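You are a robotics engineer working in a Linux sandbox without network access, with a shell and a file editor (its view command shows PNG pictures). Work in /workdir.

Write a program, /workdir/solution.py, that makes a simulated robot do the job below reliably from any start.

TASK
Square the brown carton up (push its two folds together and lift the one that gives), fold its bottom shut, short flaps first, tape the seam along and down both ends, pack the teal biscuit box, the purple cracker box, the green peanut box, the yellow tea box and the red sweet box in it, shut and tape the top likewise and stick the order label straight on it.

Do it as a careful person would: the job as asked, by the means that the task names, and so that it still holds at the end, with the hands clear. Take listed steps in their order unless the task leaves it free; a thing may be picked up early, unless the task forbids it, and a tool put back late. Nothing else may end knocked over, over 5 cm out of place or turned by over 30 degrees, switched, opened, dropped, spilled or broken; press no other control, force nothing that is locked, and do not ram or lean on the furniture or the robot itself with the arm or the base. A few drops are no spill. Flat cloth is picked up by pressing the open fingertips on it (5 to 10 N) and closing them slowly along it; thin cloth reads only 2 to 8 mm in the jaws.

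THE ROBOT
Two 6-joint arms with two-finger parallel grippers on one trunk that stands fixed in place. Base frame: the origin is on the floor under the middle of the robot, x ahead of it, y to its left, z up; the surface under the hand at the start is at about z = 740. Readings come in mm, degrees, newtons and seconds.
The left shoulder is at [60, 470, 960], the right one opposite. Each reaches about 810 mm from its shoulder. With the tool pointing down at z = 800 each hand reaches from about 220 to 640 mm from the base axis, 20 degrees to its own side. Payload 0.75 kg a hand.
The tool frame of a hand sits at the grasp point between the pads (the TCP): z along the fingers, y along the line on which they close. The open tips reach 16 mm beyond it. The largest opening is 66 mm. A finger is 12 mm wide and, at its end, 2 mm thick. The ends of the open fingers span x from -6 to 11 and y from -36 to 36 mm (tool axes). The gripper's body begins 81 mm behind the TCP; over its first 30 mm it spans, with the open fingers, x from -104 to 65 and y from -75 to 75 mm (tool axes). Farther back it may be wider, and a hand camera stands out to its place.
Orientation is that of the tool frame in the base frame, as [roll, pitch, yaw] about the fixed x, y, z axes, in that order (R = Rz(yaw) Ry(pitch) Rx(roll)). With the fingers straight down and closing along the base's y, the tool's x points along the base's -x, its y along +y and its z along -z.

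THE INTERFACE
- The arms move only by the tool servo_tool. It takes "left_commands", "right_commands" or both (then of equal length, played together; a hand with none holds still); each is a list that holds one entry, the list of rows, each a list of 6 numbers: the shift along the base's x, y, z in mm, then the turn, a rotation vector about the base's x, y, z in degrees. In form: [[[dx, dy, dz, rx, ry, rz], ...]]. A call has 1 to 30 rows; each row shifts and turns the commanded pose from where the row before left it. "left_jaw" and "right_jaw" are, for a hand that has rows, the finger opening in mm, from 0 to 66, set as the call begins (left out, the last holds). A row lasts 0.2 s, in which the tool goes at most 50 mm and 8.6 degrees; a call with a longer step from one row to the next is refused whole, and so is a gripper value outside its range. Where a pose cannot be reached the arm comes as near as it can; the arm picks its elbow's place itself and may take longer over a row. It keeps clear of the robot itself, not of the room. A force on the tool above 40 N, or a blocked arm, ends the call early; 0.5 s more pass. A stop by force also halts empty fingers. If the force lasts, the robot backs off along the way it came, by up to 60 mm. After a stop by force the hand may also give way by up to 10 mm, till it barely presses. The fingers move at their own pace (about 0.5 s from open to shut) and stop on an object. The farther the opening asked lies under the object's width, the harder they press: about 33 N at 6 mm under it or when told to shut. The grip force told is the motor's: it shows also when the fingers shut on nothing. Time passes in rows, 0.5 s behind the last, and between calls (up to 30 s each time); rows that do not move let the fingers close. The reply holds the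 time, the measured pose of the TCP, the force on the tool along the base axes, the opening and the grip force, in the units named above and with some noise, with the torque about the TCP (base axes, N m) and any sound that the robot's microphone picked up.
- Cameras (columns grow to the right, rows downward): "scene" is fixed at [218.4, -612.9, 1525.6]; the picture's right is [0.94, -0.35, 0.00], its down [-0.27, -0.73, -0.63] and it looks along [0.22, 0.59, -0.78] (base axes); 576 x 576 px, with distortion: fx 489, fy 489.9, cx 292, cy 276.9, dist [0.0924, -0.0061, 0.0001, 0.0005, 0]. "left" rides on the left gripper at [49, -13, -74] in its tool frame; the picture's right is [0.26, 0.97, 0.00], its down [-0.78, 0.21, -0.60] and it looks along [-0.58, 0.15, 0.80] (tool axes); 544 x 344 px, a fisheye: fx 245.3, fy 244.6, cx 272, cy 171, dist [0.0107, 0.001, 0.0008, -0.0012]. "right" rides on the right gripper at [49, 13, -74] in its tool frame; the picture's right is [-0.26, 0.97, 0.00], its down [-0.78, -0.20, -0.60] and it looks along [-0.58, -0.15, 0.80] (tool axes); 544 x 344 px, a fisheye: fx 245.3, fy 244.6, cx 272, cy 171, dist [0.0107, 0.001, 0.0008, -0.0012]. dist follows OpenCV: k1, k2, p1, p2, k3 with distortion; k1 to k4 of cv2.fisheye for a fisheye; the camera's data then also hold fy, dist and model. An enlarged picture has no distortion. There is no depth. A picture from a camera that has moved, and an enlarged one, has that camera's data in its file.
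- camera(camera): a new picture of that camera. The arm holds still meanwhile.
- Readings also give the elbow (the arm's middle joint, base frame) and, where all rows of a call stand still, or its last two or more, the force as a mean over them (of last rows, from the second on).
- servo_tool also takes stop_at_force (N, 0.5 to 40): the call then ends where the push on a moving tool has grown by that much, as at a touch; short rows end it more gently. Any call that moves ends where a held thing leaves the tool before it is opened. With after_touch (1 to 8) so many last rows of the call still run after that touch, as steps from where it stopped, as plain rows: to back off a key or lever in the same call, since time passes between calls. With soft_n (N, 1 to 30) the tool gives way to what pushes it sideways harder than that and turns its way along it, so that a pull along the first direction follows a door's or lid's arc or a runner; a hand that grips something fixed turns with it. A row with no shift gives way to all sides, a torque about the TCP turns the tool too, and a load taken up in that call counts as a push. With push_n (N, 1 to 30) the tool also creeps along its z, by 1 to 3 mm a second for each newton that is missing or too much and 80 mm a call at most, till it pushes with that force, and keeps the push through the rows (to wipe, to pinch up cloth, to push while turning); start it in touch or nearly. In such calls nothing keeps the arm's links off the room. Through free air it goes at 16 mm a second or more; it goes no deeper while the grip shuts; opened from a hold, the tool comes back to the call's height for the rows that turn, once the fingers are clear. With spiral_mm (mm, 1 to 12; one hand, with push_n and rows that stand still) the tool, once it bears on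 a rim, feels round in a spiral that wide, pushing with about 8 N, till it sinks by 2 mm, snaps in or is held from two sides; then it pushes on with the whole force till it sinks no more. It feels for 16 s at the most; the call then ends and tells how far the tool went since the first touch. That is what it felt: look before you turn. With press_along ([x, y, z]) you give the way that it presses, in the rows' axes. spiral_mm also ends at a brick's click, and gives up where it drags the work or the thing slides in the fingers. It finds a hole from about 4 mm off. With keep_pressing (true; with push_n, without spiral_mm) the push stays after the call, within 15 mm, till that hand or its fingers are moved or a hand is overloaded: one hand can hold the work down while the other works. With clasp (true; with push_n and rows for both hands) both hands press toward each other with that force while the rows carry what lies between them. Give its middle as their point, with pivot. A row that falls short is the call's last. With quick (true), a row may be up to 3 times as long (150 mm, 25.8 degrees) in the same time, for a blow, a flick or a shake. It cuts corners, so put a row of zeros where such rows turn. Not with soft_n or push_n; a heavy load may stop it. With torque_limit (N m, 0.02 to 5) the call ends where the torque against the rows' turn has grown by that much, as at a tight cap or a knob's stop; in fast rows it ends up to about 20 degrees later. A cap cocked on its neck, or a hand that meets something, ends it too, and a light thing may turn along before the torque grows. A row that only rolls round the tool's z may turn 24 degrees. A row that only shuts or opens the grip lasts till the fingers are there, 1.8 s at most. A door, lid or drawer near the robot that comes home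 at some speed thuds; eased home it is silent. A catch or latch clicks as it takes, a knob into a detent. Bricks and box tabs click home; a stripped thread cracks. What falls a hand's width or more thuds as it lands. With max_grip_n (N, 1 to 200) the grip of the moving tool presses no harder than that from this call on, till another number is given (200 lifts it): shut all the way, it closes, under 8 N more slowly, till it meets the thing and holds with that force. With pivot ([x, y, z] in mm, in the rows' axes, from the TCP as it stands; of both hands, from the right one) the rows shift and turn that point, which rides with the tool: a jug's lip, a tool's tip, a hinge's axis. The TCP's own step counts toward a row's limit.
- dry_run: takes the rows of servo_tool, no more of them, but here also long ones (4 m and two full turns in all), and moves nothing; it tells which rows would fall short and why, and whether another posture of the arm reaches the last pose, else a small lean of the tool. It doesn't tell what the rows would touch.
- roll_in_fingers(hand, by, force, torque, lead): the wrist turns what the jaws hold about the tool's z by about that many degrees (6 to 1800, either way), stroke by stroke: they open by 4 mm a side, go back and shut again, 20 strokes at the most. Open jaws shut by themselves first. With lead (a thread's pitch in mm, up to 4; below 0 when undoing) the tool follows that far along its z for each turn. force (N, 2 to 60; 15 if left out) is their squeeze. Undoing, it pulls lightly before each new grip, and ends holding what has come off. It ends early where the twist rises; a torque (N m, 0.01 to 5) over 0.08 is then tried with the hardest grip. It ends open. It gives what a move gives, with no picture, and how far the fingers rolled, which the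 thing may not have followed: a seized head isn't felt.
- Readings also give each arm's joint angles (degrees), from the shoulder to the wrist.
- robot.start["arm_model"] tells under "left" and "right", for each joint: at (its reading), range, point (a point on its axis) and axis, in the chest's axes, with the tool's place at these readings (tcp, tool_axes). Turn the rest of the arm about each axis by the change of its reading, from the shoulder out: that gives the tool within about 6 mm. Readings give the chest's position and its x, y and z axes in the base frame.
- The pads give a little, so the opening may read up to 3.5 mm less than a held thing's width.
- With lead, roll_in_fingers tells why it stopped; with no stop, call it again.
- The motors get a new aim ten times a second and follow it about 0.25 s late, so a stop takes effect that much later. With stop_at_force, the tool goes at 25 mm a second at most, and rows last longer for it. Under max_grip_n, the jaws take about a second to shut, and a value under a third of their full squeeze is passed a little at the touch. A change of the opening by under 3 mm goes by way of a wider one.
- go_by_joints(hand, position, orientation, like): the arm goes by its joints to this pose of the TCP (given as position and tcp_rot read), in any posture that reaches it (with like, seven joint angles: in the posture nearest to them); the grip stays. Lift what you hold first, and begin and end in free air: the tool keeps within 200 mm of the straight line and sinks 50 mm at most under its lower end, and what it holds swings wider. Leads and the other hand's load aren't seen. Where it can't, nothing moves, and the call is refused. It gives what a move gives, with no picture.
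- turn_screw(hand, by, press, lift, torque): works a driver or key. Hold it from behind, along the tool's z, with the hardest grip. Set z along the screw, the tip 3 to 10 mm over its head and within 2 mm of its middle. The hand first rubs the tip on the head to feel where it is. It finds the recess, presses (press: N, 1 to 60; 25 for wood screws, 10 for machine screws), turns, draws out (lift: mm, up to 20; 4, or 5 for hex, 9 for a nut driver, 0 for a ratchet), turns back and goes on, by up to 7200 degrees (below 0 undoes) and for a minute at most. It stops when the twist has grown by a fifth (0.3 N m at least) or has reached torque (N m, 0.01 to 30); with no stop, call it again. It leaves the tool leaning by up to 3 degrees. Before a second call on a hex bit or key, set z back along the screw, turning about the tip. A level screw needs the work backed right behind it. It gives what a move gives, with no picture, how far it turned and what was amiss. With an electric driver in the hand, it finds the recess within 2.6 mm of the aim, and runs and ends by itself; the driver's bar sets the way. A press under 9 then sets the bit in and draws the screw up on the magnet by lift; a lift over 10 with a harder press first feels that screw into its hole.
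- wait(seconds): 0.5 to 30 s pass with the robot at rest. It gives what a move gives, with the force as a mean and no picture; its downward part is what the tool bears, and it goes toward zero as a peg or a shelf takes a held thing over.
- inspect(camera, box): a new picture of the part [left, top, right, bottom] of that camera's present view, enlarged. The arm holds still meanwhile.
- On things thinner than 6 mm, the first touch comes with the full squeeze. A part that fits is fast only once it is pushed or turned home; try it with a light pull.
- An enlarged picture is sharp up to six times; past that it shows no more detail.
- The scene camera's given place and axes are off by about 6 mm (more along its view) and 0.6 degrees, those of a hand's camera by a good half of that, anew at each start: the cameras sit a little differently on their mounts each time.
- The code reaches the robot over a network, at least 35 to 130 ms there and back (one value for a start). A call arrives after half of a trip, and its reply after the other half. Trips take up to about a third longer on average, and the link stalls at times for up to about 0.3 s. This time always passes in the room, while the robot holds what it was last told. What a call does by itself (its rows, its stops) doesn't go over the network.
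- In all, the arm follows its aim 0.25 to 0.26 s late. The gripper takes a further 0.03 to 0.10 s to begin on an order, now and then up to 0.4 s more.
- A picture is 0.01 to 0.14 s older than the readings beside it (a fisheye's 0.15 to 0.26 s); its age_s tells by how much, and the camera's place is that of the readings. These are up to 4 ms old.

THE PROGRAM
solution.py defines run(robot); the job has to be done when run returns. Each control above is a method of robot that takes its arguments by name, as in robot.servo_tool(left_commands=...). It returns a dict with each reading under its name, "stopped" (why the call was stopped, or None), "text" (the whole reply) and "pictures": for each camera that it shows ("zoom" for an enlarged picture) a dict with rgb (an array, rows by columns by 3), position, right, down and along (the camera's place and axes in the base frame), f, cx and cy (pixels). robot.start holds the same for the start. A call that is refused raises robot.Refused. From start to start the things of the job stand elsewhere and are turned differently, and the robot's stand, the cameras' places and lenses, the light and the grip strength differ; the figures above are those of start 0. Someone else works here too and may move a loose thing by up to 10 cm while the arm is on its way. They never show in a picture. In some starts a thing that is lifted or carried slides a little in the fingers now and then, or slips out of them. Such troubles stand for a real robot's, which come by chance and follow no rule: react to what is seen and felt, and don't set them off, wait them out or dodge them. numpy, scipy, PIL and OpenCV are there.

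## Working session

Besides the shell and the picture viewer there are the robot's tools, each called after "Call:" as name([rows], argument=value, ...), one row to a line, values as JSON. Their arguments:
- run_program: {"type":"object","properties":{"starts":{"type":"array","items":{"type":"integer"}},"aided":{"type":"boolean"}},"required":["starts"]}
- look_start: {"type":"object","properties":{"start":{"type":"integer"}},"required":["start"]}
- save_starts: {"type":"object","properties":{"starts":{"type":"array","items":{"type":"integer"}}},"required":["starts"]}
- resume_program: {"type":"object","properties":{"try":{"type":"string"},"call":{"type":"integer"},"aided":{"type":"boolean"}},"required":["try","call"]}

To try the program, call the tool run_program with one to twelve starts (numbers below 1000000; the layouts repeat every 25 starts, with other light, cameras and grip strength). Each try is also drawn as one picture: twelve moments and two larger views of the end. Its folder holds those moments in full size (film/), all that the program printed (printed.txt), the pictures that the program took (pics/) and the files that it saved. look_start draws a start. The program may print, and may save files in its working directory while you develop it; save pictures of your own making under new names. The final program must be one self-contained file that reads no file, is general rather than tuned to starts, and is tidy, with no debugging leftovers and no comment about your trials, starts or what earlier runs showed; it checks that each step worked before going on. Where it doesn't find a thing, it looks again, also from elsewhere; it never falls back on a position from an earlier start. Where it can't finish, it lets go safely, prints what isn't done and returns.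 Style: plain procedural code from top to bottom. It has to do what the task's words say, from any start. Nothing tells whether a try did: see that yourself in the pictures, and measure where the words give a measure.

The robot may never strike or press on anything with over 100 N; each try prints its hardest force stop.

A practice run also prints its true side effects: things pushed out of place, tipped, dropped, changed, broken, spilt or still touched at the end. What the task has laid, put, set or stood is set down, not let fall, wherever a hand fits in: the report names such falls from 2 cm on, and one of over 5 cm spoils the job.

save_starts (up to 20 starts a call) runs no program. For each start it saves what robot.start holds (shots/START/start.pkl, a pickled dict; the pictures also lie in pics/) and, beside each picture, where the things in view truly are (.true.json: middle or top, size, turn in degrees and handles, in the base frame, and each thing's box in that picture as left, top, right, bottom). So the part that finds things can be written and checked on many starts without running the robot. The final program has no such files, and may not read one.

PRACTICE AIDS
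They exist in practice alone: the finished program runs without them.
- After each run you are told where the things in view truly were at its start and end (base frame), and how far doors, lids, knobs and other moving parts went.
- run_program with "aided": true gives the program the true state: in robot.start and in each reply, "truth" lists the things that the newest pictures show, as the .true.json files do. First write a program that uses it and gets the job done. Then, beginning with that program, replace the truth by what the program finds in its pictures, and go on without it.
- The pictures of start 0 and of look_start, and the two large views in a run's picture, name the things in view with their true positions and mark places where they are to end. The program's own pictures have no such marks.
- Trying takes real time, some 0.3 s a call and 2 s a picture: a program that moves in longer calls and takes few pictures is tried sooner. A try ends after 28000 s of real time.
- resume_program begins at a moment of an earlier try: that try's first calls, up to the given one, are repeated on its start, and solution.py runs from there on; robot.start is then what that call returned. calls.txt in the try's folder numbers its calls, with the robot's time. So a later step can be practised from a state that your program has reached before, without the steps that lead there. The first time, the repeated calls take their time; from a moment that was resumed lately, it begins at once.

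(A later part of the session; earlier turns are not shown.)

```bash
cd /workdir; cat src/70_tape.py
```

```text
# ---------------------------------------------------------------- taping

HANDLE = vec(-37.3, -17.7, -16.4)
GUN_HELD = pose((-51, -17.7, -8.8), ry(-51.6) @ aim(0, 0, 180))  # lifted, it swings till its handle rests on the hand


def gun_load(held):
    """The gun as a load, given the tool's pose in the gun's frame."""
    to_tool = inverse(held)
    return load_of("gun", placed(to_tool, GUN), 5.5, apply(to_tool, (20, 0, 0)), apply(to_tool, ROLLER), seat=-1)


SEATED_GUN = gun_load(GUN_HELD)


def gun_options(G, heights=(110, 45, 0)):
    """The fingers astride the front of the handle; a little askew where the wrist needs that."""
    options = []
    for pitch, lean, turn in itertools.product((33, 22), (0, -6, 6, -11, 11), (0, -5, 5)):
        grasp = tip(HANDLE, rz(turn) @ rx(lean) @ ry(-pitch) @ aim(0, 0, 180), vec(0, 0, 16))
        options.append(laden([shifted(G @ grasp, UP * up) for up in heights], (33 - pitch) / 5 + abs(lean) / 2 + abs(turn) / 2, grasp=grasp))
    return options


def put_gun_back():
    home = S.home["gun"]
    above = approach("right", gun_options(home, (115, 75)), 22, "the gun's place", least=-3)
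    T = home @ above.grasp
    run_way("right", above.way[1])
    settle("right", within=4)
    run_way("right", shifted(T, UP * 45), speed=15)
    S.load["right"] = EMPTY
    note_place("gun", S.home.pop("gun"))
    run_regardless("right", [pressing(shifted(T, UP * 25), UP * 3), pressing(shifted(T, UP * 2), UP)], speed=6, hold=2)
    run_way("right", goal("right"), 50, hold=2)
    run_way("right", shifted(T, UP * 60), speed=15)


def gun_at(carton, held, u, above, lean):
    """The tool pose that has the roller's axis over the seam, this far above the top, with the gun leaning along it."""
    R = carton.pose[:3, :3] @ ry(-lean) @ np.column_stack([(0, 0, -1), (-1, 0, 0), (0, 1, 0)])
    roller = apply(carton.pose, (u, 0, carton.legs + HEIGHT + above))
    T = tip(roller, R, ROLLER) @ held
    for _ in range(0 if held is GUN_HELD else 14):  # where it sits otherwise than planned, the gun may have to be a little askew
        wrist = apply(T, (0, 0, -HAND))
        if norm(wrist - SHOULDER["right"]) > UPPER_ARM + FOREARM - 13:
            T = about(roller, rotation(unit(np.cross(wrist - roller, SHOULDER["right"] - wrist)) / 2)) @ T
    return T


def holds_gun():
    return 16 < opening("right") < 30


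def fetch_gun():
    """Gripped lightly, the gun swings to its seat as it is lifted."""
    T = close_in("right", "gun", gun_options(S.place["gun"]), 50).way[-1]
    S.mislaid.add("gun")
    run_way("right", shifted(T, UP * 40), speed=20)
    settle("right")
    run_way("right", T, speed=12)
    run_way("right", T, 0, hold=6, max_grip_n=18)
    mark("gun gripped")
    if not holds_gun():
        raise Trouble("the fingers missed the gun's handle")
    S.home.setdefault("gun", S.place["gun"])
    take_up("right", SEATED_GUN, GUN_HELD)
    run_way("right", shifted(T, UP * 125), speed=12)
    run_way("right", goal("right"), 0, hold=2, max_grip_n=200)
    mark("gun lifted")
    measure_gun()


def measure_gun():
    """Finds how the gun sits in the hand."""
    guess = where("right") @ inverse(S.held)
    sights = sights_of(views_of(apply(guess, ROLL), 420), "gun")
    found = fit(sights, gun_model(), guess, (14, 14, 21), 7, pose(S.held[:3, 3], rx(90)), 2.5)
    if not holds_gun() or found.parts[0][0] < 0.28:
        raise Trouble("the gun does not sit properly in the hand")
    S.held = inverse(found.pose) @ where("right")
    S.load["right"] = gun_load(S.held)


def taping_way(carton, held):
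    """Up the right end, along the seam and down the left end, hopping over the edges: the stages of the gun's way."""
    wall = HALF_LONG + ROLLER_RADIUS
    stages = dict(start=[(-wall - 30, -25, 8), (-wall - 14, -47, 8)], first_end=[(-wall, -47, 8), (-wall, -7, 8)],
                  hop_up=[(-wall - 4, -3, 8), (-wall - 3, 27, 3), (-101, 27, 0)], first_half=[(-101, 12, 0), (-50, 12, 0)],
                  second_half=[(0, 12, 0), (98, 12, 0)],
                  hop_down=[(98, 22, 0), *((108, 22, lean) for lean in (-10, -22, -34, -46, -58)), (wall + 7, 16, -58), (wall + 7, -7, -58)],
                  last_end=[(wall, -7, -58), (wall, -42, -58)], cut=[(wall, -42, lean) for lean in (-49, -40, -32)],
                  away=[(wall + 40, -40, -32), (wall + 30, 50, -25), (40, 70, 0)])
    return SimpleNamespace(**{name: [gun_at(carton, held, *place) for place in places] for name, places in stages.items()})


def taping_options(carton, held=GUN_HELD):
    """Better the less the arm has to stretch."""
    way = [T for stage in vars(taping_way(carton, held)).values() for T in stage]
    return [laden(way, max(0, max(norm(apply(T, (0, 0, -HAND)) - SHOULDER["right"]) for T in way) - 568) / 1.5)]


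def steadying_options(carton):
    """The left hand's closed fingertips on the far edge of the top, clear of the gun."""
    return [option([on_top(carton, 60, -62, above, towards, tilt) for above in (45, 6, 0)], abs(towards - 130) / 3 + (tilt - 58) / 2)
            for towards in (120, 130, 140) for tilt in (58, 66)]


def steady_carton():
    """The left hand makes way for the gun and presses the carton down; further in, if it slips off the edge. Returns its way."""
    run_way("left", [goal("left"), shifted(goal("left"), UP * 30)], speed=15)
    first = approach("left", steadying_options(S.carton), 0, "the carton's top", ["carton", "right"]).way
    for inwards in (0, 13, 24):
        if inwards:
            run_way("left", [goal("left"), shifted(goal("left"), UP * 30)], speed=12)
        way = [shifted(T, S.carton.pose[:3, 1] * inwards) for T in first]
        run_way("left", [shifted(way[2], UP * 25), way[1], pressing(way[2], -UP * 15)], speed=10)
        mark("steady")
        if (where("left") - way[2])[2, 3] > -10:
            break
    return way


def tape_seam():
    """Lays one strip of tape. Tells whether it was heard to snap on the way."""
    def roll(stage, force, speed):
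        run_way("right", [pressing(T, force) for T in stage], speed=speed, turn=5, hold=1)

    def measured_way():
        measure_gun()
        return taping_way(S.carton, S.held)

    approach("right", taping_options(S.carton, S.held), opening("right"), "the seam", ["carton", "left"], least=-5)
    look_again("carton", 24)
    way, u = measured_way(), S.carton.pose[:3, 0]
    S.heard.clear()
    mark("gun ready")
    run_way("right", way.start, speed=20)
    settle("right")
    run_way("right", way.first_end[0], speed=4)
    roll(way.first_end[:1], u * 9, 4)
    mark("touch")
    roll(way.first_end[1:], u * 9, 5)
    mark("first end")
    run_way("right", way.hop_up, speed=6)
    way = measured_way()
    run_way("right", shifted(way.hop_up[-1], -UP * 5), speed=6)
    settle("right")
    roll(way.first_half[:1], -UP * 10, 4)
    mark("landed")
    roll(way.first_half[1:], -UP * 10, 8)
    mark("first half")
    if norm(apply(where("right") - goal("right"), S.load["right"].contact)) > 18:
        raise Trouble("the roller did not get on to the carton's top")
    steady = steady_carton()
    roll(way.second_half, -UP * 10, 8)
    mark("second half")
    run_way("right", way.hop_down, speed=6)
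    way = measured_way()
    run_way("right", way.hop_down[-1], speed=6)
    settle("right")
    roll(way.last_end[:1], -u * 10, 4)
    mark("touch")
    torn = "snap" in S.heard
    roll(way.last_end[1:], -u * 10, 5)
    mark("last end")
    roll(way.cut, -u * 8, 5)
    mark("cut")
    run_way("right", way.away[0], speed=8)
    run_way("right", way.away[1:], speed=20)
    mark("away")
    run_way("left", steady[::-1], speed=20)
    return torn


def tape_fault():
    """Tells where the pictures show no tape, if there is such a place."""
    views, top = views_near("carton"), S.carton.pose @ pose(UP * (S.carton.legs + HEIGHT))
    places = [("along the seam", top, u - 20, u + 20) for u in range(-80, 81, 40)]
    places += [("down an end", top @ pose(R=rz(turn)) @ pose((HALF_LONG, 0, 0), ry(90)), 14, 34) for turn in (0, 180)]
    for what, face, start, end in places:
        def contrasts():
            return [contrast for view in views if (contrast := tape_shows(view, face, start, end)) is not None]

        if max(contrasts(), default=0) < TAPE_CONTRAST:
            views += peer(apply(face, (start, 0, 0)), face[:3, 2])
        if max(contrasts(), default=1) < TAPE_CONTRAST:
            return f"no tape was seen {what}"
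    return None
```

```bash
cd /workdir; cat src/15_room.py; for s in 216 219 220; do echo == $s; tail -n 25 runs/085_start$s/printed.txt; done
```

```text
# ---------------------------------------------------------------- keeping clear of things

def block(T, size):
    return SimpleNamespace(pose=T, half=vec(*size) / 2)


def between(low, high):
    return block(pose((vec(*low) + high) / 2), vec(*high) - low)


def placed(T, blocks):
    return [block(T @ b.pose, 2 * b.half) for b in blocks]


def surface(blocks, step=17):
    """Points all over the blocks."""
    points = [np.zeros((0, 3))]
    for b in blocks:
        grid = np.array(list(itertools.product(*(np.linspace(-1, 1, math.ceil(2 * h / step) + 1) for h in b.half))))
        points.append(apply(b.pose, grid[(np.abs(grid) == 1).any(1)] * b.half))
    return np.vstack(points)


def furniture():
    poster = pose((810, 0, 850), frame((-0.87, 0, 0.49), (0, 1, 0)))
    return {"table": [between((255, -1500, TABLE - 100), (1000, 1500, TABLE))],
            "bench": [between((-300, -900, 0), (172, 900, 832))],
            "poster": placed(poster, [between((-130, -1500, -100), (260, 1500, 0))])}


def hand_blocks(arm):
    """The gripper's body with both cameras and the wrist, in the tool frame."""
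    return [between((-23, -75, -99), (19, 75, -75)), between((-40, -22, -135), (28, 22, -95)),
            block(pose((-90, 0, -116), ry(24)), (48, 50, 26)), between((-70, -12, -135), (-40, 12, -112)),
            block(pose((40, 13 * MIRROR[arm], -83)), (46, 22, 20)), between((-34, -34, -222), (34, 34, -135))]


@functools.cache
def hand_points(arm, jaw):
    fingers = [(x, side * (jaw / 2 + y), 16 - back) for back in range(0, 90, 8) for side in (-1, 1)
               for x in (-3 - min(0.38 * back, 26), 8 + min(0.27 * back, 18))
               for y in (0.07 * back, 2 + min(0.42 * back, 22))]
    return np.vstack([fingers, surface(hand_blocks(arm))])


def arm_blocks(arm, q, jaw, load=EMPTY):
    """The whole arm, in the base frame."""
    T, joints, axes = chain(arm, q)
    links = [block(pose((a + b) / 2, frame(b - a, axes[1])), (width, width, norm(b - a) + 40))
             for a, b, width in ((joints[1], joints[2], 90), (joints[2], joints[3], 60))]
    fingers = [between((-6 - x, -jaw / 2 - y, z - 30), (10 + x, jaw / 2 + y, z))
               for x, y, z in ((6, 10, 16), (16, 20, -14), (20, 24, -44))]
    return links + placed(T, hand_blocks(arm) + fingers + load.blocks)


def stacked(blocks):
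    poses = np.array([b.pose for b in blocks])
    return poses[:, :3, :3], np.einsum("bji,bj->bi", poses[:, :3, :3], poses[:, :3, 3]), np.array([b.half for b in blocks])


def obstacles(arm, ignore=()):
    other = ARMS[arm == "left"]
    room = {**S.room, other: arm_blocks(other, S.q[other], opening(other), S.load[other])}
    return stacked([b for name, blocks in room.items() if name not in ignore for b in blocks])


def distances(points, stack):
    """For each of the stacked blocks the distance of the nearest point; negative inside."""
    axes, centres, half = stack
    out = np.abs(points @ axes - centres[:, None]) - half[:, None]
    return (norm(np.maximum(out, 0)) + np.minimum(out.max(-1), 0)).min(1)


def free_round(name, blocks):
    """How far a thing would be from the others if it took up these blocks."""
    others = [b for thing, parts in S.room.items() if thing not in (name, "table") for b in parts]
    return distances(surface(blocks, 25), stacked(others)).min()


def clearance(arm, q, stack, jaw, load=EMPTY):
    T, joints, _ = chain(arm, q)
    points = apply(T, np.vstack([hand_points(arm, round(jaw)), load.points]))
    near = distances(points[::12], stack) < 110
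    hand = distances(points, [part[near] for part in stack]).min(initial=60)
    return min(hand, distances(np.linspace(joints[2], joints[3], 8), stack).min() - 32)


def follow(arm, q, way):
    """The joint angles along straight lines through the poses, or None where the arm cannot do that smoothly."""
    path = [q]
    for start, end in zip(way, way[1:]):
        step = difference(start, end)
        count = math.ceil(max(norm(step[:3]) / 25, norm(step[3:]) / 8, 1))
        for t in np.arange(1, count + 1) / count:
            path.append(nearest(arm, stepped(start, step * t), path[-1]))
            if path[-1] is None or np.abs(path[-1] - path[-2]).max() > 30:
                return None
    return path


def ease(path):
    """How far, in degrees, a path keeps from the joints' limits, the straight elbow and the straight wrist."""
    path = np.array(path)
    return min(margin(path), path[:, 2].min() - ELBOW_OFFSET - 12, 2 * np.abs(path[:, 4]).min() - 10)


def choose(arm, options, jaw, ignore=(), load=EMPTY, least=3):
    """The best of several options, each with a way of poses and a cost; None if the arm can follow none of them.

    The option is given its first and last joint angles and a score.
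    """
    stack, paths, best = obstacles(arm, ignore), [], None
    for option in options:
        for q in solutions(arm, option.way[0])[:option.wrists]:
            path = follow(arm, q, option.way) if ease([q]) > 4 else None
            if path and ease(path) > 4:
                paths.append((min(ease(path), 14) - 0.02 * (abs(q[3]) + abs(q[5]) / 2) - option.cost, path, option))
    for merit, path, option in sorted(paths, key=lambda entry: -entry[0]):
        if best and merit + 16 <= best.score:
            break
        room = 16
        for q in path[::-1]:
            room = min(room, clearance(arm, q, stack, jaw, load)) if room >= least else room
        if room >= least and (not best or merit + room > best.score):
            best = SimpleNamespace(**vars(option), first=path[0], last=path[-1], score=merit + room)
    return best


def option(way, cost=0.0, wrists=2, **more):
    return SimpleNamespace(way=way, cost=cost, wrists=wrists, **more)


def laden(way, cost=0.0, **more):
    """An option for a hand with a box or the gun in it, which cannot go through the straight wrist."""
    return option(way, cost, 1, **more)


def route(arm, target, jaw, samples, berth):
    """Joint angles to go through on the way to the target: the shortest clear way over a few likely postures, if there is one."""
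    stack, load, start = obstacles(arm), S.load[arm], S.q[arm]
    ends = [(forward(arm, q)[:3, 3], clearance(arm, q, stack, jaw, load)) for q in (start, target)]

    def clear(q, flips=False):
        T = forward(arm, q)
        wanted = min(berth, *(room - 3 + berth / 220 * norm(T[:3, 3] - at) for at, room in ends))
        if flips and abs(q[4]) < 16:  # go_by_joints wants more room
            wanted = berth + 12 if T[2, 3] > TABLE + 140 or not load.name else math.inf
        return seated(T, load) and clearance(arm, q, stack, jaw, load) > wanted

    nodes = [start, target]
    for q in (start, target):
        T = forward(arm, q)
        ways_out = [UP * 40, UP * 90, UP * 170, UP * 260, -T[:3, 2] * 50, UP * 80 - T[:3, 2] * 100]
        nodes += [nearest(arm, shifted(T, out), q) for out in ways_out]
    for _ in range(samples):
        share = np.clip(S.random.uniform(-0.15, 1.15), 0, 1)
        nodes.append(start + (target - start) * share + S.random.normal((0, -20, 0, 0, 0, 0), (22, 20, 22, 30, 30, 30)))
    nodes = nodes[:2] + [q for q in nodes[2:] + [PARK] if q is not None and ease([q]) > 4 and q[2] < 152
                         and max(q[4] * np.sign((start[4], target[4]))) > 20 and clear(q)]
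    nodes, tools = np.array(nodes), np.array([forward(arm, q)[:3, 3] for q in nodes])
    lengths = np.maximum(norm(tools - tools[:, None]), 3.5 * np.abs(nodes - nodes[:, None]).max(-1))
    costs, proven = lengths + 40 + 200 * (np.outer(nodes[:, 4], nodes[:, 4]) < 0), set()
    while (before := dijkstra(costs, indices=1, return_predecessors=True)[1])[0] >= 0:
        path = [0]
        while path[-1] != 1:
            path.append(before[path[-1]])
        for i, j in zip(path, path[1:]):
            steps = np.linspace(nodes[i], nodes[j], math.ceil(costs[i, j] / 18) + 1)[1:-1]
            if (i, j) not in proven and not all(clear(q, nodes[i, 4] * nodes[j, 4] < 0) for q in S.random.permutation(steps)):
                costs[i, j] = costs[j, i] = np.inf
                break
            proven.add((i, j))
        else:
            return [nodes[i] for i in path[1:]]
    return None


def run_way(arm, path, jaw=None, **options):
    """Like go, for a way on which nothing should stop the hand."""
    reason = go(arm, path, jaw, **options)
    if reason:
        raise Trouble(f"the {arm} arm was stopped: {reason}")


def run_regardless(arm, path, jaw=None, **options):
    """Like run_way, where it does no harm if the work slips out of the fingers on the way."""
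    for _ in range(3):
        reason, path = go(arm, path, jaw, **options), path[-1] if isinstance(path, list) else path
        if not reason:
            return
        if "left the tool" not in reason:
            break
    raise Trouble(f"the {arm} arm was stopped: {reason}")


def both(left, right, **options):
    reason = move(left, right, **options)
    if reason:
        raise Trouble(f"the arms were stopped: {reason}")


def travel(arm, target, jaw=None, speed=38):
    """Takes the arm through free air to these joint angles. Through the straight wrist it has to go by its joints."""
    routes = (route(arm, target, max(opening(arm), jaw or 0), *effort) for effort in ((70, 26), (150, 26), (250, 18), (350, 10)))
    way, postures = [S.q[arm]], next(filter(None, routes), None)
    if not postures:
        raise Trouble(f"the {arm} arm finds no clear way")
    for q in postures:
        last = way[-1]
        if last[4] * q[4] < 0:
            shares = sorted(np.clip((vec(-14, 14) - last[4]) / (q[4] - last[4]), 0, 1))
            before, after = (last + (q - last) * share for share in shares)
            run_way(arm, way[1:] + [before], jaw, speed=speed, turn=speed / 5)
            by_joints(arm, servo_pose(arm, after, np.zeros(3), 0, 0), after)
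            way = [after]
        way.append(q)
    run_way(arm, way[1:], jaw, speed=speed, turn=speed / 5)


def first_hit(eye, directions, blocks):
    """How far rays from the eye go till they meet one of the blocks."""
    reach, directions = np.full(directions.shape[:-1], 1e4, np.float32), np.float32(directions)
    for b in blocks:
        enter, leave = 0, reach
        for axis, half in zip(np.float32(b.pose[:3, :3].T), np.float32(b.half)):
            slope = 1 / (directions @ axis + 1e-9)
            middle, spread = np.float32((b.pose[:3, 3] - eye) @ axis) * slope, half * np.abs(slope)
            enter, leave = np.maximum(enter, middle - spread), np.minimum(leave, middle + spread)
        reach = np.where(enter < leave, enter, reach)
    return reach


def hidden(eye, points, blocks, short=4):
    """Which of the points one of the blocks hides from the eye."""
    return first_hit(eye, unit(points - eye), blocks) < norm(points - eye) - short


def choose_parking(eye, middle):
    """Each arm is to fold up where it hides least of the table round this y from the fixed camera."""
    work = np.array(list(itertools.product(range(270, 660, 40), middle + np.arange(-420, 341, 40), (760, 930))), float)
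    postures = [PARK + (turn, 0, 0, 0, 0, 0) for turn in (0, 20, -20, 40, -40, 55, -60, 70, 85)]
    S.parking = {arm: min(postures, key=lambda q: hidden(eye, work, arm_blocks(arm, q, 66)).sum() + abs(q[0] - PARK[0]) / 10)
                 for arm in ARMS}


def parked(arm):
    return np.abs(S.q[arm] - S.parking[arm]).max() < 1


def park(*arms):
    for arm in arms:
        if not parked(arm):
            travel(arm, S.parking[arm])


def back_off(arm):
    """The hand stops pressing, lets go of what it does not carry, and gets clear of what it touches."""
    if S.load[arm].name in (None, "carton"):
        S.load[arm] = EMPTY
        go(arm, S.q[arm], min(66, opening(arm) + 26), hold=2, max_grip_n=200)
    here, stack = where(arm), obstacles(arm)
    ways = [[here, shifted(here, UP * up - here[:3, 2] * back)] for up, back in ((55, 10), (35, 40), (0, 55), (20, 0))]
    paths = [path for way in ways if (path := follow(arm, S.q[arm], way)) and margin(path) > 0]
    rooms = [sum(min(clearance(arm, path[k], stack, opening(arm), S.load[arm]), 15) for k in (1, -1)) for path in paths]
    go(arm, paths[np.argmax(rooms)] if paths else S.q[arm], speed=12)


def approach(arm, options, jaw, what, ignore=(), least=3):
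    """Takes the arm to the beginning of the best option and returns that."""
    best = choose(arm, options, jaw, ignore, S.load[arm], least)
    if not best:
        raise Trouble(f"the {arm} hand cannot get at {what}")
    travel(arm, best.first, None if S.load[arm].name else jaw)
    return best


def load_of(name, blocks, weight, centre, contact=FINGERTIP, seat=0):
    """What a hand carries, in its tool frame. With seat (1 or -1) its weight has to turn it that way round y."""
    return SimpleNamespace(name=name, blocks=blocks, points=surface(blocks, 22), weight=weight, centre=centre, contact=contact, seat=seat)


def take_up(arm, load, held):
    """The hand carries a thing from the table, with the tool in this pose in the thing's frame."""
    S.load[arm], S.held = load, held
    S.room.pop(load.name, None)
    S.mislaid.discard(load.name)


def seated(T, load):
    return load.seat * np.cross(T[:3, :3] @ load.centre, -UP * load.weight) @ T[:3, 1] > -90
== 216
Trying again: the right arm was stopped: stopped in row 21 (right hand): the held thing left the tool; the commanded pose is now the measured one.
Trying again: the right hand cannot get at the gun.
Trying again: the right hand cannot get at the gun.
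Trying again: the right hand cannot get at the gun.
Trying again: the right hand cannot get at the gun.
Trying again: the right hand cannot get at the gun.
Trying again: the right hand cannot get at the gun.
Trying again: the right hand cannot get at the gun.
Trying again: the right hand cannot get at the gun.
Stopped: the right hand cannot get at the gun. Not done: shutting and taping its bottom, turning it over, packing the boxes, shutting and taping its top, labelling it.
== 219
Trying again: the right hand cannot get at the carton's right end.
Trying again: the right hand cannot get at the carton's right end.
Trying again: the right hand cannot get at the carton's right end.
Stopped: the right hand cannot get at the carton's right end. Not done: labelling it.
== 220
Trying again: the fingers missed the purple box.
Trying again: the right hand cannot get at the gun's place.
Trying again: the right hand cannot get at the gun's place.
Trying again: the right hand cannot get at the gun's place.
Trying again: the right hand cannot get at the gun's place.
Stopped: the right hand cannot get at the gun's place. Not done: shutting and taping its top, labelling it.
```

```bash
cd /workdir; cat src/88_places.py src/90_run.py
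```

```text
# ---------------------------------------------------------------- where the carton should stand

CLOSING_TURNS, SQUARE_TURNS = (130, 136, 142, 148), (80, 90, 100)
SURE = 12  # a task with this score can still be done if the carton ends up a little off


def task(arm, options, jaw, ignore=("carton",), load=EMPTY, least=0):
    best = choose(arm, options, jaw, [*ignore, *ARMS], load, least)
    return best.score if best else -math.inf


def task_scores(carton, tasks):
    """The scores that the tasks would have if the carton stood so, one after the other."""
    scores, blocks = tasks(carton), carton_blocks(carton)
    while True:
        noted, S.room["carton"] = S.room["carton"], blocks
        score, S.room["carton"] = next(scores, None), noted
        if score is None:
            return
        yield score


def rating(carton, tasks):
    """The score of the hardest of the tasks."""
    worst = math.inf
    for score in task_scores(carton, tasks):
        if (worst := min(worst, score)) == -math.inf:
            break
    return worst


def taping_tasks(carton):
    yield task("right", taping_options(carton), 22, ("carton", "gun"), SEATED_GUN)
    yield task("left", steadying_options(carton), 0)
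    yield task("left", holding_options(carton), 62)
    yield task("right", gun_options(S.place["gun"]), 50, ("gun", "table"))


def closing_tasks(carton):
    """Folding the flaps turns the carton a little and draws it towards the robot."""
    yield from taping_tasks(carton)
    for side in (NEAR, FAR):
        yield task("right", long_flap_options(carton, side), 36)
    for side in (LEFT_END, RIGHT_END):
        yield task("right", short_flap_options(carton, side), 66)
    for turn in (-4, 4):
        drawn = standing(carton.pose @ pose((0, 15, 0), rz(turn)), carton.legs)
        yield max(min(taping_tasks(drawn)), 5)
        yield max(task("left", sliding_options(drawn, drawn.pose)[1], 60, least=3) + 6, 4)


def ready_for(packers):
    return [name for name in BOXES if name in S.room and packer_for(name, S.place[name], packers, 10)]


def packing_tasks(carton):
    """Better the more boxes can be packed from where they lie, and if the carton can be closed on the spot."""
    packers = packers_of(carton)
    yield 10 * len(ready_for(packers)) + 10 * len(packers) + 0.6 * max(0, rating(carton, closing_tasks)) if packers else -math.inf


def labelling_tasks(carton):
    yield task("left", dabbing_options(carton), 44)
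    yield max(min(task("right", laying_options(carton, peeling.roll), 0), task("right", [peeling], 24, ("label",)))
              for peeling in peeling_options(S.place["label"]))


def ranked_places(start, turns, shape, tasks):
    """Places for a carton with these legs and flaps, the best for the tasks first. A place is rated only as far as needed."""
    queue = []
    for k, (x, y, turn) in enumerate(itertools.product((375, 395, 415, 435), range(-270, 131, 20), turns)):
        carton = standing(on_table(x, y, turn), *shape)
        room = free_round("carton", carton_blocks(carton))
        if room > 15 and y < S.leftmost - 60:
            penalty = norm((carton.pose - start)[:3, 3]) / 70 + abs(x - 410) / 12 - min(room, 45) / 4
            heapq.heappush(queue, (-math.inf, k, penalty, carton.pose, task_scores(carton, tasks)))
    while queue:
        cost, k, penalty, place, scores = heapq.heappop(queue)
        if (score := next(scores, None)) is None:
            yield place
        elif score > -math.inf:
            heapq.heappush(queue, (max(cost, penalty - score), k, penalty, place, scores))


def best_place(start, turns, shape, tasks, can_bring, preferred=lambda place: True, insist=False):
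    """The best place that the carton can be brought to: a preferred one, if that is among the better of the clearly different ones."""
    tried = []
    for place in ranked_places(start, turns, shape, tasks):
        if all(moved(place, other, 32) for other in tried) and can_bring(place):
            if preferred(place):
                return place
            tried.append(place)
            if len(tried) == (40 if insist else 12):
                break
    if insist or not tried:
        raise Stuck("there is no good place for the carton")
    return tried[0]


def can_clasp(poses, drivers, pivots, low=60, wide=HALF_WIDE):
    """Whether the hands can take the carton through these poses, in which it reaches this low and this wide."""
    swept = [b for C in poses[1:] for b in placed(C, [between((-HALF_LONG, -wide, -low), (HALF_LONG, wide, 0))])]
    return free_round("carton", swept) > 0 and task("left", drivers, 60) > 0 and task("right", pivots, 0, least=3) > -8


def standing_place(tube):
    return best_place(tube.pose, CLOSING_TURNS, (LEGS,), closing_tasks, lambda place: task("right", standing_options(tube, place), 50) > 0)


def can_turn_over(carton, place):
    poses, drivers, pivots = turning_options(carton, place)
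    return can_clasp(poses[:-2], drivers, pivots, 125, 105)


def can_slide(carton, place):
    return norm(difference(carton.pose, place)) > 15 and can_clasp(*sliding_options(carton, place))


@contextlib.contextmanager
def open_carton_at(place):
    """For a while the room is taken to be as it would be with the open carton there."""
    noted, S.room = S.room, {**S.room, "carton": carton_blocks(standing(place, 0))}
    try:
        yield
    finally:
        S.room = noted


def all_within_reach(place):
    """Whether the hands get at all the boxes, one after the other, if the open carton stands there."""
    with open_carton_at(place):
        while name := next((name for name in BOXES if name in S.room and (can_grip(name) or pulling(name, ROOMY))), None):
            del S.room[name]
        return not BOXES.keys() & S.room.keys()


def packing_goes_on(place):
    with open_carton_at(place):
        return next_move(packers_of(standing(place, 0), SURE))


def reaching_tasks(carton):
    packers = packers_of(carton, SURE)
    yield 15 + 5 * len(packers) + 10 * len(ready_for(packers)) if packers else -math.inf


def turning_tasks(carton):
    yield 20 if can_turn_over(carton, carton.pose) else -math.inf


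def packing_place(carton):
    return best_place(carton.pose, CLOSING_TURNS + SQUARE_TURNS, (0,), packing_tasks, functools.partial(can_turn_over, carton),
                      all_within_reach)


def shove_for(tasks, turns, *wishes):
    """Both hands slide the carton to a place for the tasks. If they cannot both get at it, one tows it there."""
    def tower(place):
        return next((arm for arm in ARMS if task(arm, towing_options(carton, place), 44, least=3) > 0), None)

    carton = S.carton
    search = carton.pose, turns, (carton.legs, carton.flaps), tasks
    try:
        place = best_place(*search, functools.partial(can_slide, carton), *wishes)
    except Stuck:
        place = best_place(*search, lambda place: moved(carton.pose, place) and tower(place), *wishes)
        tow_carton(tower(place), place)
    else:
        slide_carton(place)


def make_room_for(tasks, turns):
    """Shoves the carton to a better place, unless the tasks can be done where it stands."""
    for enough in (4, -20, -20):
        if rating(S.carton, tasks) >= enough:
            return
        shove_for(tasks, turns)


# ---------------------------------------------------------------- the job

def recover(arms=ARMS):
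    """After a mishap the hands get clear, put back what they carry and park; then what has gone astray is looked for."""
    for arm in arms:
        name = S.load[arm].name
        if name in (*BOXES, "gun") and opening(arm) < 12:
            below = where(arm) @ inverse(S.held)
            S.load[arm] = EMPTY
            note_place(name, on_table(*below[:2, 3], turn_of(below), S.place[name][2, 3] - TABLE))
            S.mislaid.add(name)
        if not parked(arm):
            back_off(arm)
    for arm in arms:
        name = S.load[arm].name
        if name == "gun":
            put_gun_back()
        elif name in BOXES:
            put_box(arm, name, [from_above(S.place[name] @ S.held)])
    park(*arms)
    for arm in arms:
        by_joints(arm, S.command[arm], S.q[arm])
    for name in sorted(S.mislaid):
        if name in BOXES and distances(middle_of(name)[None], stacked(S.room["carton"])).min() < 60 and S.carton.legs == 0:
            if lies_in_carton(name, peer(middle_of("carton"), UP)):
                S.packed.append(name)
                S.mislaid.remove(name)
                del S.room[name]
                continue
        find(name)


def attempt(step, tries, arms=ARMS):
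    """Repeats the step till it works or has failed this often in the whole job.

    If no way is found, the things may not be where they were noted; they are looked for once more.
    """
    stuck = 0
    for again in itertools.count():
        try:
            if again:
                recover(arms)
            return step()
        except Trouble as trouble:
            S.failures[step] += 1
            if isinstance(trouble, Stuck):
                stuck += 1
                S.mislaid |= S.room.keys() & {*BOXES, "carton"}
            if S.failures[step] >= tries or stuck == 3:
                raise
            print(f"Trying again: {trouble}.")


def erect():
    for _ in range(8):
        park(*ARMS)
        find("carton")
        if S.carton.legs:
            return
        if S.carton.angle > 72:
            stand_up(standing_place(S.carton))
        elif S.carton.angle > 15 or (better := squaring_place(S.carton)) is S.carton:
            square_up()
        elif better:
            drag_tube(better.pose)
        else:
            clear_left_fold()
    raise Trouble("the carton does not stand yet")


def fold_flaps():
    """Folds the short flaps, then the long ones, which the left hand goes on holding."""
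    find("carton")
    if S.jammed and S.carton.flaps[NEAR] == 0:  # the short flaps must be in its way
        note_carton(with_flaps(S.carton, {RIGHT_END: 70, LEFT_END: 70}))
    S.jammed = False
    if min(S.carton.flaps[:2]) < 80:
        make_room_for(closing_tasks, CLOSING_TURNS)
    for side in (RIGHT_END, LEFT_END) * 2:
        if S.carton.flaps[side] < 80:
            fold_short_flap(side)
    if min(S.carton.flaps[:2]) == 0:
        raise Trouble("a short flap stands open")
    make_room_for(taping_tasks, CLOSING_TURNS)
    if not is_shut(S.carton):
        fold_long_flap(NEAR)
        find("carton")
        if S.carton.flaps[NEAR] == 0:
            raise Trouble("the near flap did not fold")
        fold_long_flap(FAR)
    hold_flaps()
    find("carton")
    if not is_shut(S.carton):
        raise Trouble("a long flap stands open")
    S.rivals = [with_flaps(S.carton, {NEAR: SPRUNG_BACK, FAR: SPRUNG_BACK})]


def seal():
    """Shuts the flaps and tapes them. Tells what is wrong with the tape afterwards, if anything."""
    attempt(fold_flaps, 9)
    attempt(fetch_gun, 6, ["right"])
    torn = tape_seam()
    put_gun_back()
    park(*ARMS)
    find("carton")
    if not is_shut(S.carton):
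        raise Trouble("the tape does not hold the flaps")
    return "the tape tore" if torn else tape_fault()


def close_and_tape():
    fault = attempt(seal, 5)
    for _ in range(2):
        if fault:
            print(f"Taping again: {fault}.")
            fault = attempt(seal, 5)
    if fault:
        S.doubts.append(fault)


def turn_upright():
    find("carton")
    if S.carton.legs:
        try:
            place = packing_place(S.carton)
        except Trouble:
            shove_for(turning_tasks, (90, 110))
            place = packing_place(S.carton)
        turn_over(place)
    if S.carton.legs:
        raise Trouble("the carton is still bottom up")


def pack():
    for _ in range(30):
        if len(S.packed) == len(BOXES):
            return park(*ARMS)
        if step := next_move(packers_of(S.carton)):
            step()
        else:
            shove_for(reaching_tasks, SQUARE_TURNS + (118, 136), packing_goes_on, True)
    raise Stuck("the hands cannot get at the remaining boxes")


def fetch_label():
    find("carton")
    make_room_for(labelling_tasks, SQUARE_TURNS + (110, 120))
    peel_label()


def stick_label():
    if S.load["right"].name:
        lay_label()
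    smooth_label()
    park(*ARMS)


def label():
    attempt(fetch_label, 4)
    attempt(stick_label, 3)
    find("carton")
    if not label_is_straight():
        S.doubts.append("the label was not seen straight on the carton")


def run(robot):
    steps = [("finding the things", lambda: attempt(find_everything, 2)), ("squaring the carton up", lambda: attempt(erect, 12)),
             ("shutting and taping its bottom", close_and_tape), ("turning it over", lambda: attempt(turn_upright, 3)),
             ("packing the boxes", lambda: attempt(pack, 14)), ("shutting and taping its top", close_and_tape), ("labelling it", label)]
    try:
        take_over(robot)
        while steps:
            steps[0][1]()
            del steps[0]
    except Exception as trouble:  # whatever went wrong, the hands have to let go
        print(f"Stopped: {trouble}. Not done: {', '.join(what for what, _ in steps)}.")
        S.mislaid.clear()
            recover()
    for doubt in S.doubts:
        print(f"Not confirmed: {doubt}.")
```

```bash
cd /workdir; cat src/75_flip.py; grep -n "def close_in" -A48 src/35_find.py
```

```text
# ---------------------------------------------------------------- turning the carton over

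CLASP_HEIGHT, CLASP_LIFT, CLASP_FORCE = 112, 165, 8


def turning_over(start, end, sense):
    """The poses of the carton's frame, raised to the height at which it is clasped: up, round and down."""
    stages = [(0, CLASP_HEIGHT), *((t, CLASP_LIFT) for t in np.linspace(0, 1, 13)), (1, CLASP_LIFT - 15),
              (1, LEGS + HEIGHT - CLASP_HEIGHT)]
    poses = [stepped(start, difference(start, end) * t) @ pose(UP * height, rx(sense * 180 * t)) for t, height in stages]
    for C in poses[1:-2]:
        C[0, 3] += max(0, 350 - apply(C, (HALF_LONG, 0, 0))[0])
    return poses


def clasp_way(poses, side, turns):
    """A hand's way on the carton's left (1) or right (-1) end, from clear of the wall to clear of it again."""
    way = [C @ tip(vec(side * HALF_LONG, 0, 0), R) for C, R in zip(poses, turns)]
    return [shifted(way[0], poses[0][:3, 0] * 18 * side + UP * 8), *way, shifted(way[-1], poses[-1][:3, 0] * 15 * side + UP * 10)]


def driver_options(start, end):
    """The left hand turns the carton with its spread fingertips, on which it rocks to keep off the table."""
    options = []
    for sense, roll, first, last in itertools.product((1, -1), (0, 180), (15, 30, 42), (20, 32, 45)):
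        pitches = [first] + [0] * 13 + [-0.7 * last, -last]
        way = clasp_way(turning_over(start, end, sense), 1, [aim(180, 90 - pitch, roll) for pitch in pitches])
        options.append(option(way, (first + last) / 20))
    return options


def pivot_options(poses, wall=math.inf):
    """The carton turns on the right hand's closed fingertips. The hand keeps off a wall that rises this far above them."""
    options = []
    for oblique, tilt, roll in itertools.product((-55, -45, -35, -20), (36, 50, 60, 70), (-60, 0, 60, 120, 180)):
        R = aim(oblique, tilt, roll)
        body = apply(tip(vec(0, 0, 0), R), surface(hand_blocks("right")))
        if R[0, 2] > 0.42 and body[body[:, 2] < wall + 15, 0].max(initial=-math.inf) < -18:
            options.append(option(clasp_way(poses, -1, itertools.repeat(R)), 25 * (1 - R[0, 2])))
    return options


def clasp(poses, drivers, pivots, outcomes):
    """Both hands press on the carton's ends while they take it through the poses. The last outcome is the one intended."""
    left_way = approach("left", drivers, 60, "the carton's left end", ["carton"], least=0).way
    right_way = approach("right", pivots, 0, "the carton's right end", ["carton"], least=0).way
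    look_again("carton", 36)
    left, right = ([pressing(T, sign * CLASP_FORCE * C[:3, 0]) for T, C in zip(way[1:], poses)]
                   for way, sign in ((left_way, -1), (right_way, 1)))
    settle(*ARMS)
    S.rivals = outcomes
    S.mislaid.add("carton")
    both([left_way[1], left[0]], [right_way[1], right[0]], speed=6, hold=2)
    mark("clasped")
    both(left[1:], right[1:], speed=11, turn=5, hold=2)
    mark("moved")
    both(left_way[-2:], right_way[-2:], speed=8)
    note_carton(S.rivals.pop())
    park(*ARMS)
    find("carton")


def turning_options(carton, place):
    poses = turning_over(carton.pose, place, 0)
    return poses, driver_options(carton.pose, place), pivot_options(poses)


def turn_over(place):
    clasp(*turning_options(S.carton, place), [S.carton, standing(place, 0)])


def sliding_options(carton, place):
    """The left hand's spread fingertips and the right hand's closed ones shove the carton along the table."""
    poses = [stepped(carton.pose, difference(carton.pose, place) * t) @ pose(UP * (70 + carton.legs / 2)) for t in np.linspace(0, 1, 6)]
    drivers = [option(clasp_way(poses, 1, itertools.repeat(aim(180, tilt))), abs(tilt - 50) / 5) for tilt in (35, 42, 50, 60)]
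    return poses, drivers, pivot_options(poses, surface(carton_blocks(carton))[:, 2].max() - poses[0][2, 3])


def slide_carton(place):
    park(*ARMS)
    step = difference(S.carton.pose, place)
    clasp(*sliding_options(S.carton, place), [changed(S.carton, pose=stepped(S.carton.pose, step * t)) for t in (0.5, 1)])


def towing_options(carton, place):
    """One hand reaches down an open flap, pinches the wall under it and drags the carton along the table."""
    step, options = difference(carton.pose, place), []
    poses = [stepped(carton.pose, step * t) for t in np.linspace(0, 1, 5)]
    if free_round("carton", [b for C in poses[1:] for b in carton_blocks(changed(carton, pose=C))]) > 0:
        for side, tilt, roll in itertools.product(np.flatnonzero(np.equal(carton.flaps, 0)), (0, -15, 15), (0, 180)):
            hinge = flap_frame(carton, side, 0)
            way = [C @ inverse(carton.pose) @ hinge @ tip(-UP * 10, aim(90, tilt, roll)) for C in poses]
            cost = abs(tilt) / 5 + abs(hinge[:3, 1] @ step[:3]) / 10
            options.append(option([shifted(way[0], UP * 105), *way, shifted(way[-1], UP * 105)], cost))
    return options


def tow_carton(arm, place):
    park(*ARMS)
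    _, grasp, *way, away = close_in(arm, "carton", towing_options(S.carton, place), 44).way
    S.mislaid.add("carton")
    run_way(arm, grasp, speed=15)
    run_way(arm, grasp, 0, hold=3)
    run_regardless(arm, way, speed=8, turn=3)
    note_carton(changed(S.carton, pose=place))
    run_way(arm, goal(arm), 30, hold=2)
    run_way(arm, away, speed=20)
    park(arm)
    find("carton")
193:def close_in(arm, name, options, jaw, what=None, least=3):
194-    """Like approach, with the options corrected by a new look at the thing from there."""
195-    first = approach(arm, options, jaw, what or title(name), [name], least)
196-    correction = look_again(name, 36)
197-    options = [changed(o, way=list(correction @ o.way), cost=o.cost + 6 * (o.way is not first.way)) for o in options]
198-    return approach(arm, options, jaw, what or title(name), [name], least - 4)
199-
200-
201-def surface_heights(points):
202-    """The true heights of those of the calibration's points that lie on the table or on top of a thing; 0 for the others."""
203-    heights = np.where((points[:, 0] < 680) & (points[:, 1] > S.place["gun"][1, 3] - 50), TABLE, 0)
204-    for b in [S.room[name][0] for name in (*BOXES, "label")] + [S.room["label"][1], *S.room["carton"]]:
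205-        inside = (np.abs(apply(inverse(b.pose), points)[:, :2]) < b.half[:2]).all(1)
206-        heights[inside] = np.maximum(heights[inside], b.pose[2, 3] + b.half[2])
207-    return heights * (np.abs(points[:, 2] - heights) < 9)
208-
209-
210-def find_everything():
211-    """Calibrates the arms and the cameras on pictures of the table, and finds the things in these pictures."""
212-    S.place = {name: on_table(*TABLE_MIDDLE, 0, height - TABLE) for name, height in (("label", LABEL_HEIGHT), ("gun", GUN_HEIGHT))}
213-    S.place.update({name: on_table(*TABLE_MIDDLE, 0) for name in BOXES})
214-    eye = vec(*S.robot.start["pictures"]["scene"]["position"])
215-    choose_parking(eye, TABLE_MIDDLE[1])
216-    both(*S.parking.values())
217-    S.scene = look("scene")
218-    balance_colours([S.scene], TABLE_MIDDLE[1])
219-    S.middle = S.place["label"][1, 3] + 145 if spot("label", [S.scene], ANYWHERE) else TABLE_MIDDLE[1]
220-    choose_parking(eye, S.middle)
221-    views = survey(S.middle)
222-    bundle = calibrate(views)
223-    balance_colours(views, S.middle)
224-    missing = [name for name in S.place if not spot(name, views, ANYWHERE)]
225-    S.carton = lying(on_table(420, S.middle, 0), 2)
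226-    S.place["carton"] = S.carton.pose
227-    if not spot("carton", [S.scene], trust=1):
228-        missing.append("carton")
229-    if not missing:
230-        adjust(views, bundle, surface_heights(bundle.points))
231-    for name in S.place:
232-        if name in missing or not spot(name, views, (28, 28)):
233-            find(name)
234-    note_neighbours()
235-    S.leftmost = max(surface(S.room[name])[:, 1].max() for name in BOXES) - 20  # the table may end just beyond the boxes
236-
237-
238-def colour_area(view, kind, T, half):
239-    """How many square millimetres of a level rectangle show this colour."""
240-    points = apply(T, grid(*(np.arange(-h, h, 4) for h in half)))
241-    pixels = project(view, points)
```

```bash
cd /workdir; for s in 216 219 220; do echo == $s; tail -n 14 runs/085_start$s/calls.txt | cut -c1-260; ls runs/085_start$s/pics | tail -n 8; done; ls runs/085_start216
```

```text
== 216
322 525.0 s servo_tool
323 525.1 s inspect
324 526.2 s wait
325 526.3 s camera
326 527.4 s wait
327 527.5 s camera
328 530.1 s servo_tool
329 532.1 s servo_tool
330 533.3 s servo_tool
331 535.3 s servo_tool
332 538.3 s servo_tool
333 539.5 s servo_tool
334 540.3 s go_by_joints
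335 541.1 s go_by_joints
355_right.json
355_right.png
361_zoom.json
361_zoom.png
363_left.json
363_left.png
365_right.json
365_right.png
== 219
686 1169.8 s servo_tool
687 1171.8 s servo_tool
688 1175.5 s servo_tool
689 1176.3 s go_by_joints
690 1177.1 s go_by_joints
691 1177.2 s inspect
692 1178.2 s wait
693 1178.3 s camera
694 1189.4 s servo_tool
695 1191.3 s servo_tool
696 1193.3 s servo_tool
697 1196.9 s servo_tool
698 1197.7 s go_by_joints
699 1198.5 s go_by_joints
734_zoom.json
734_zoom.png
736_right.json
736_right.png
743_zoom.json
743_zoom.png
745_right.json
745_right.png
== 220
672 1107.3 s servo_tool
673 1109.5 s servo_tool
674 1110.9 s servo_tool
675 1112.9 s servo_tool
676 1119.1 s servo_tool
677 1120.5 s servo_tool
678 1122.5 s servo_tool
679 1123.3 s servo_tool
680 1124.5 s servo_tool
681 1126.5 s servo_tool
682 1127.3 s servo_tool
683 1128.5 s servo_tool
684 1130.5 s servo_tool
685 1131.3 s servo_tool
697_left.json
697_left.png
699_right.json
699_right.png
713_zoom.json
713_zoom.png
715_right.json
715_right.png
calls.txt
film
film.png
pics
printed.txt
solution.py
```

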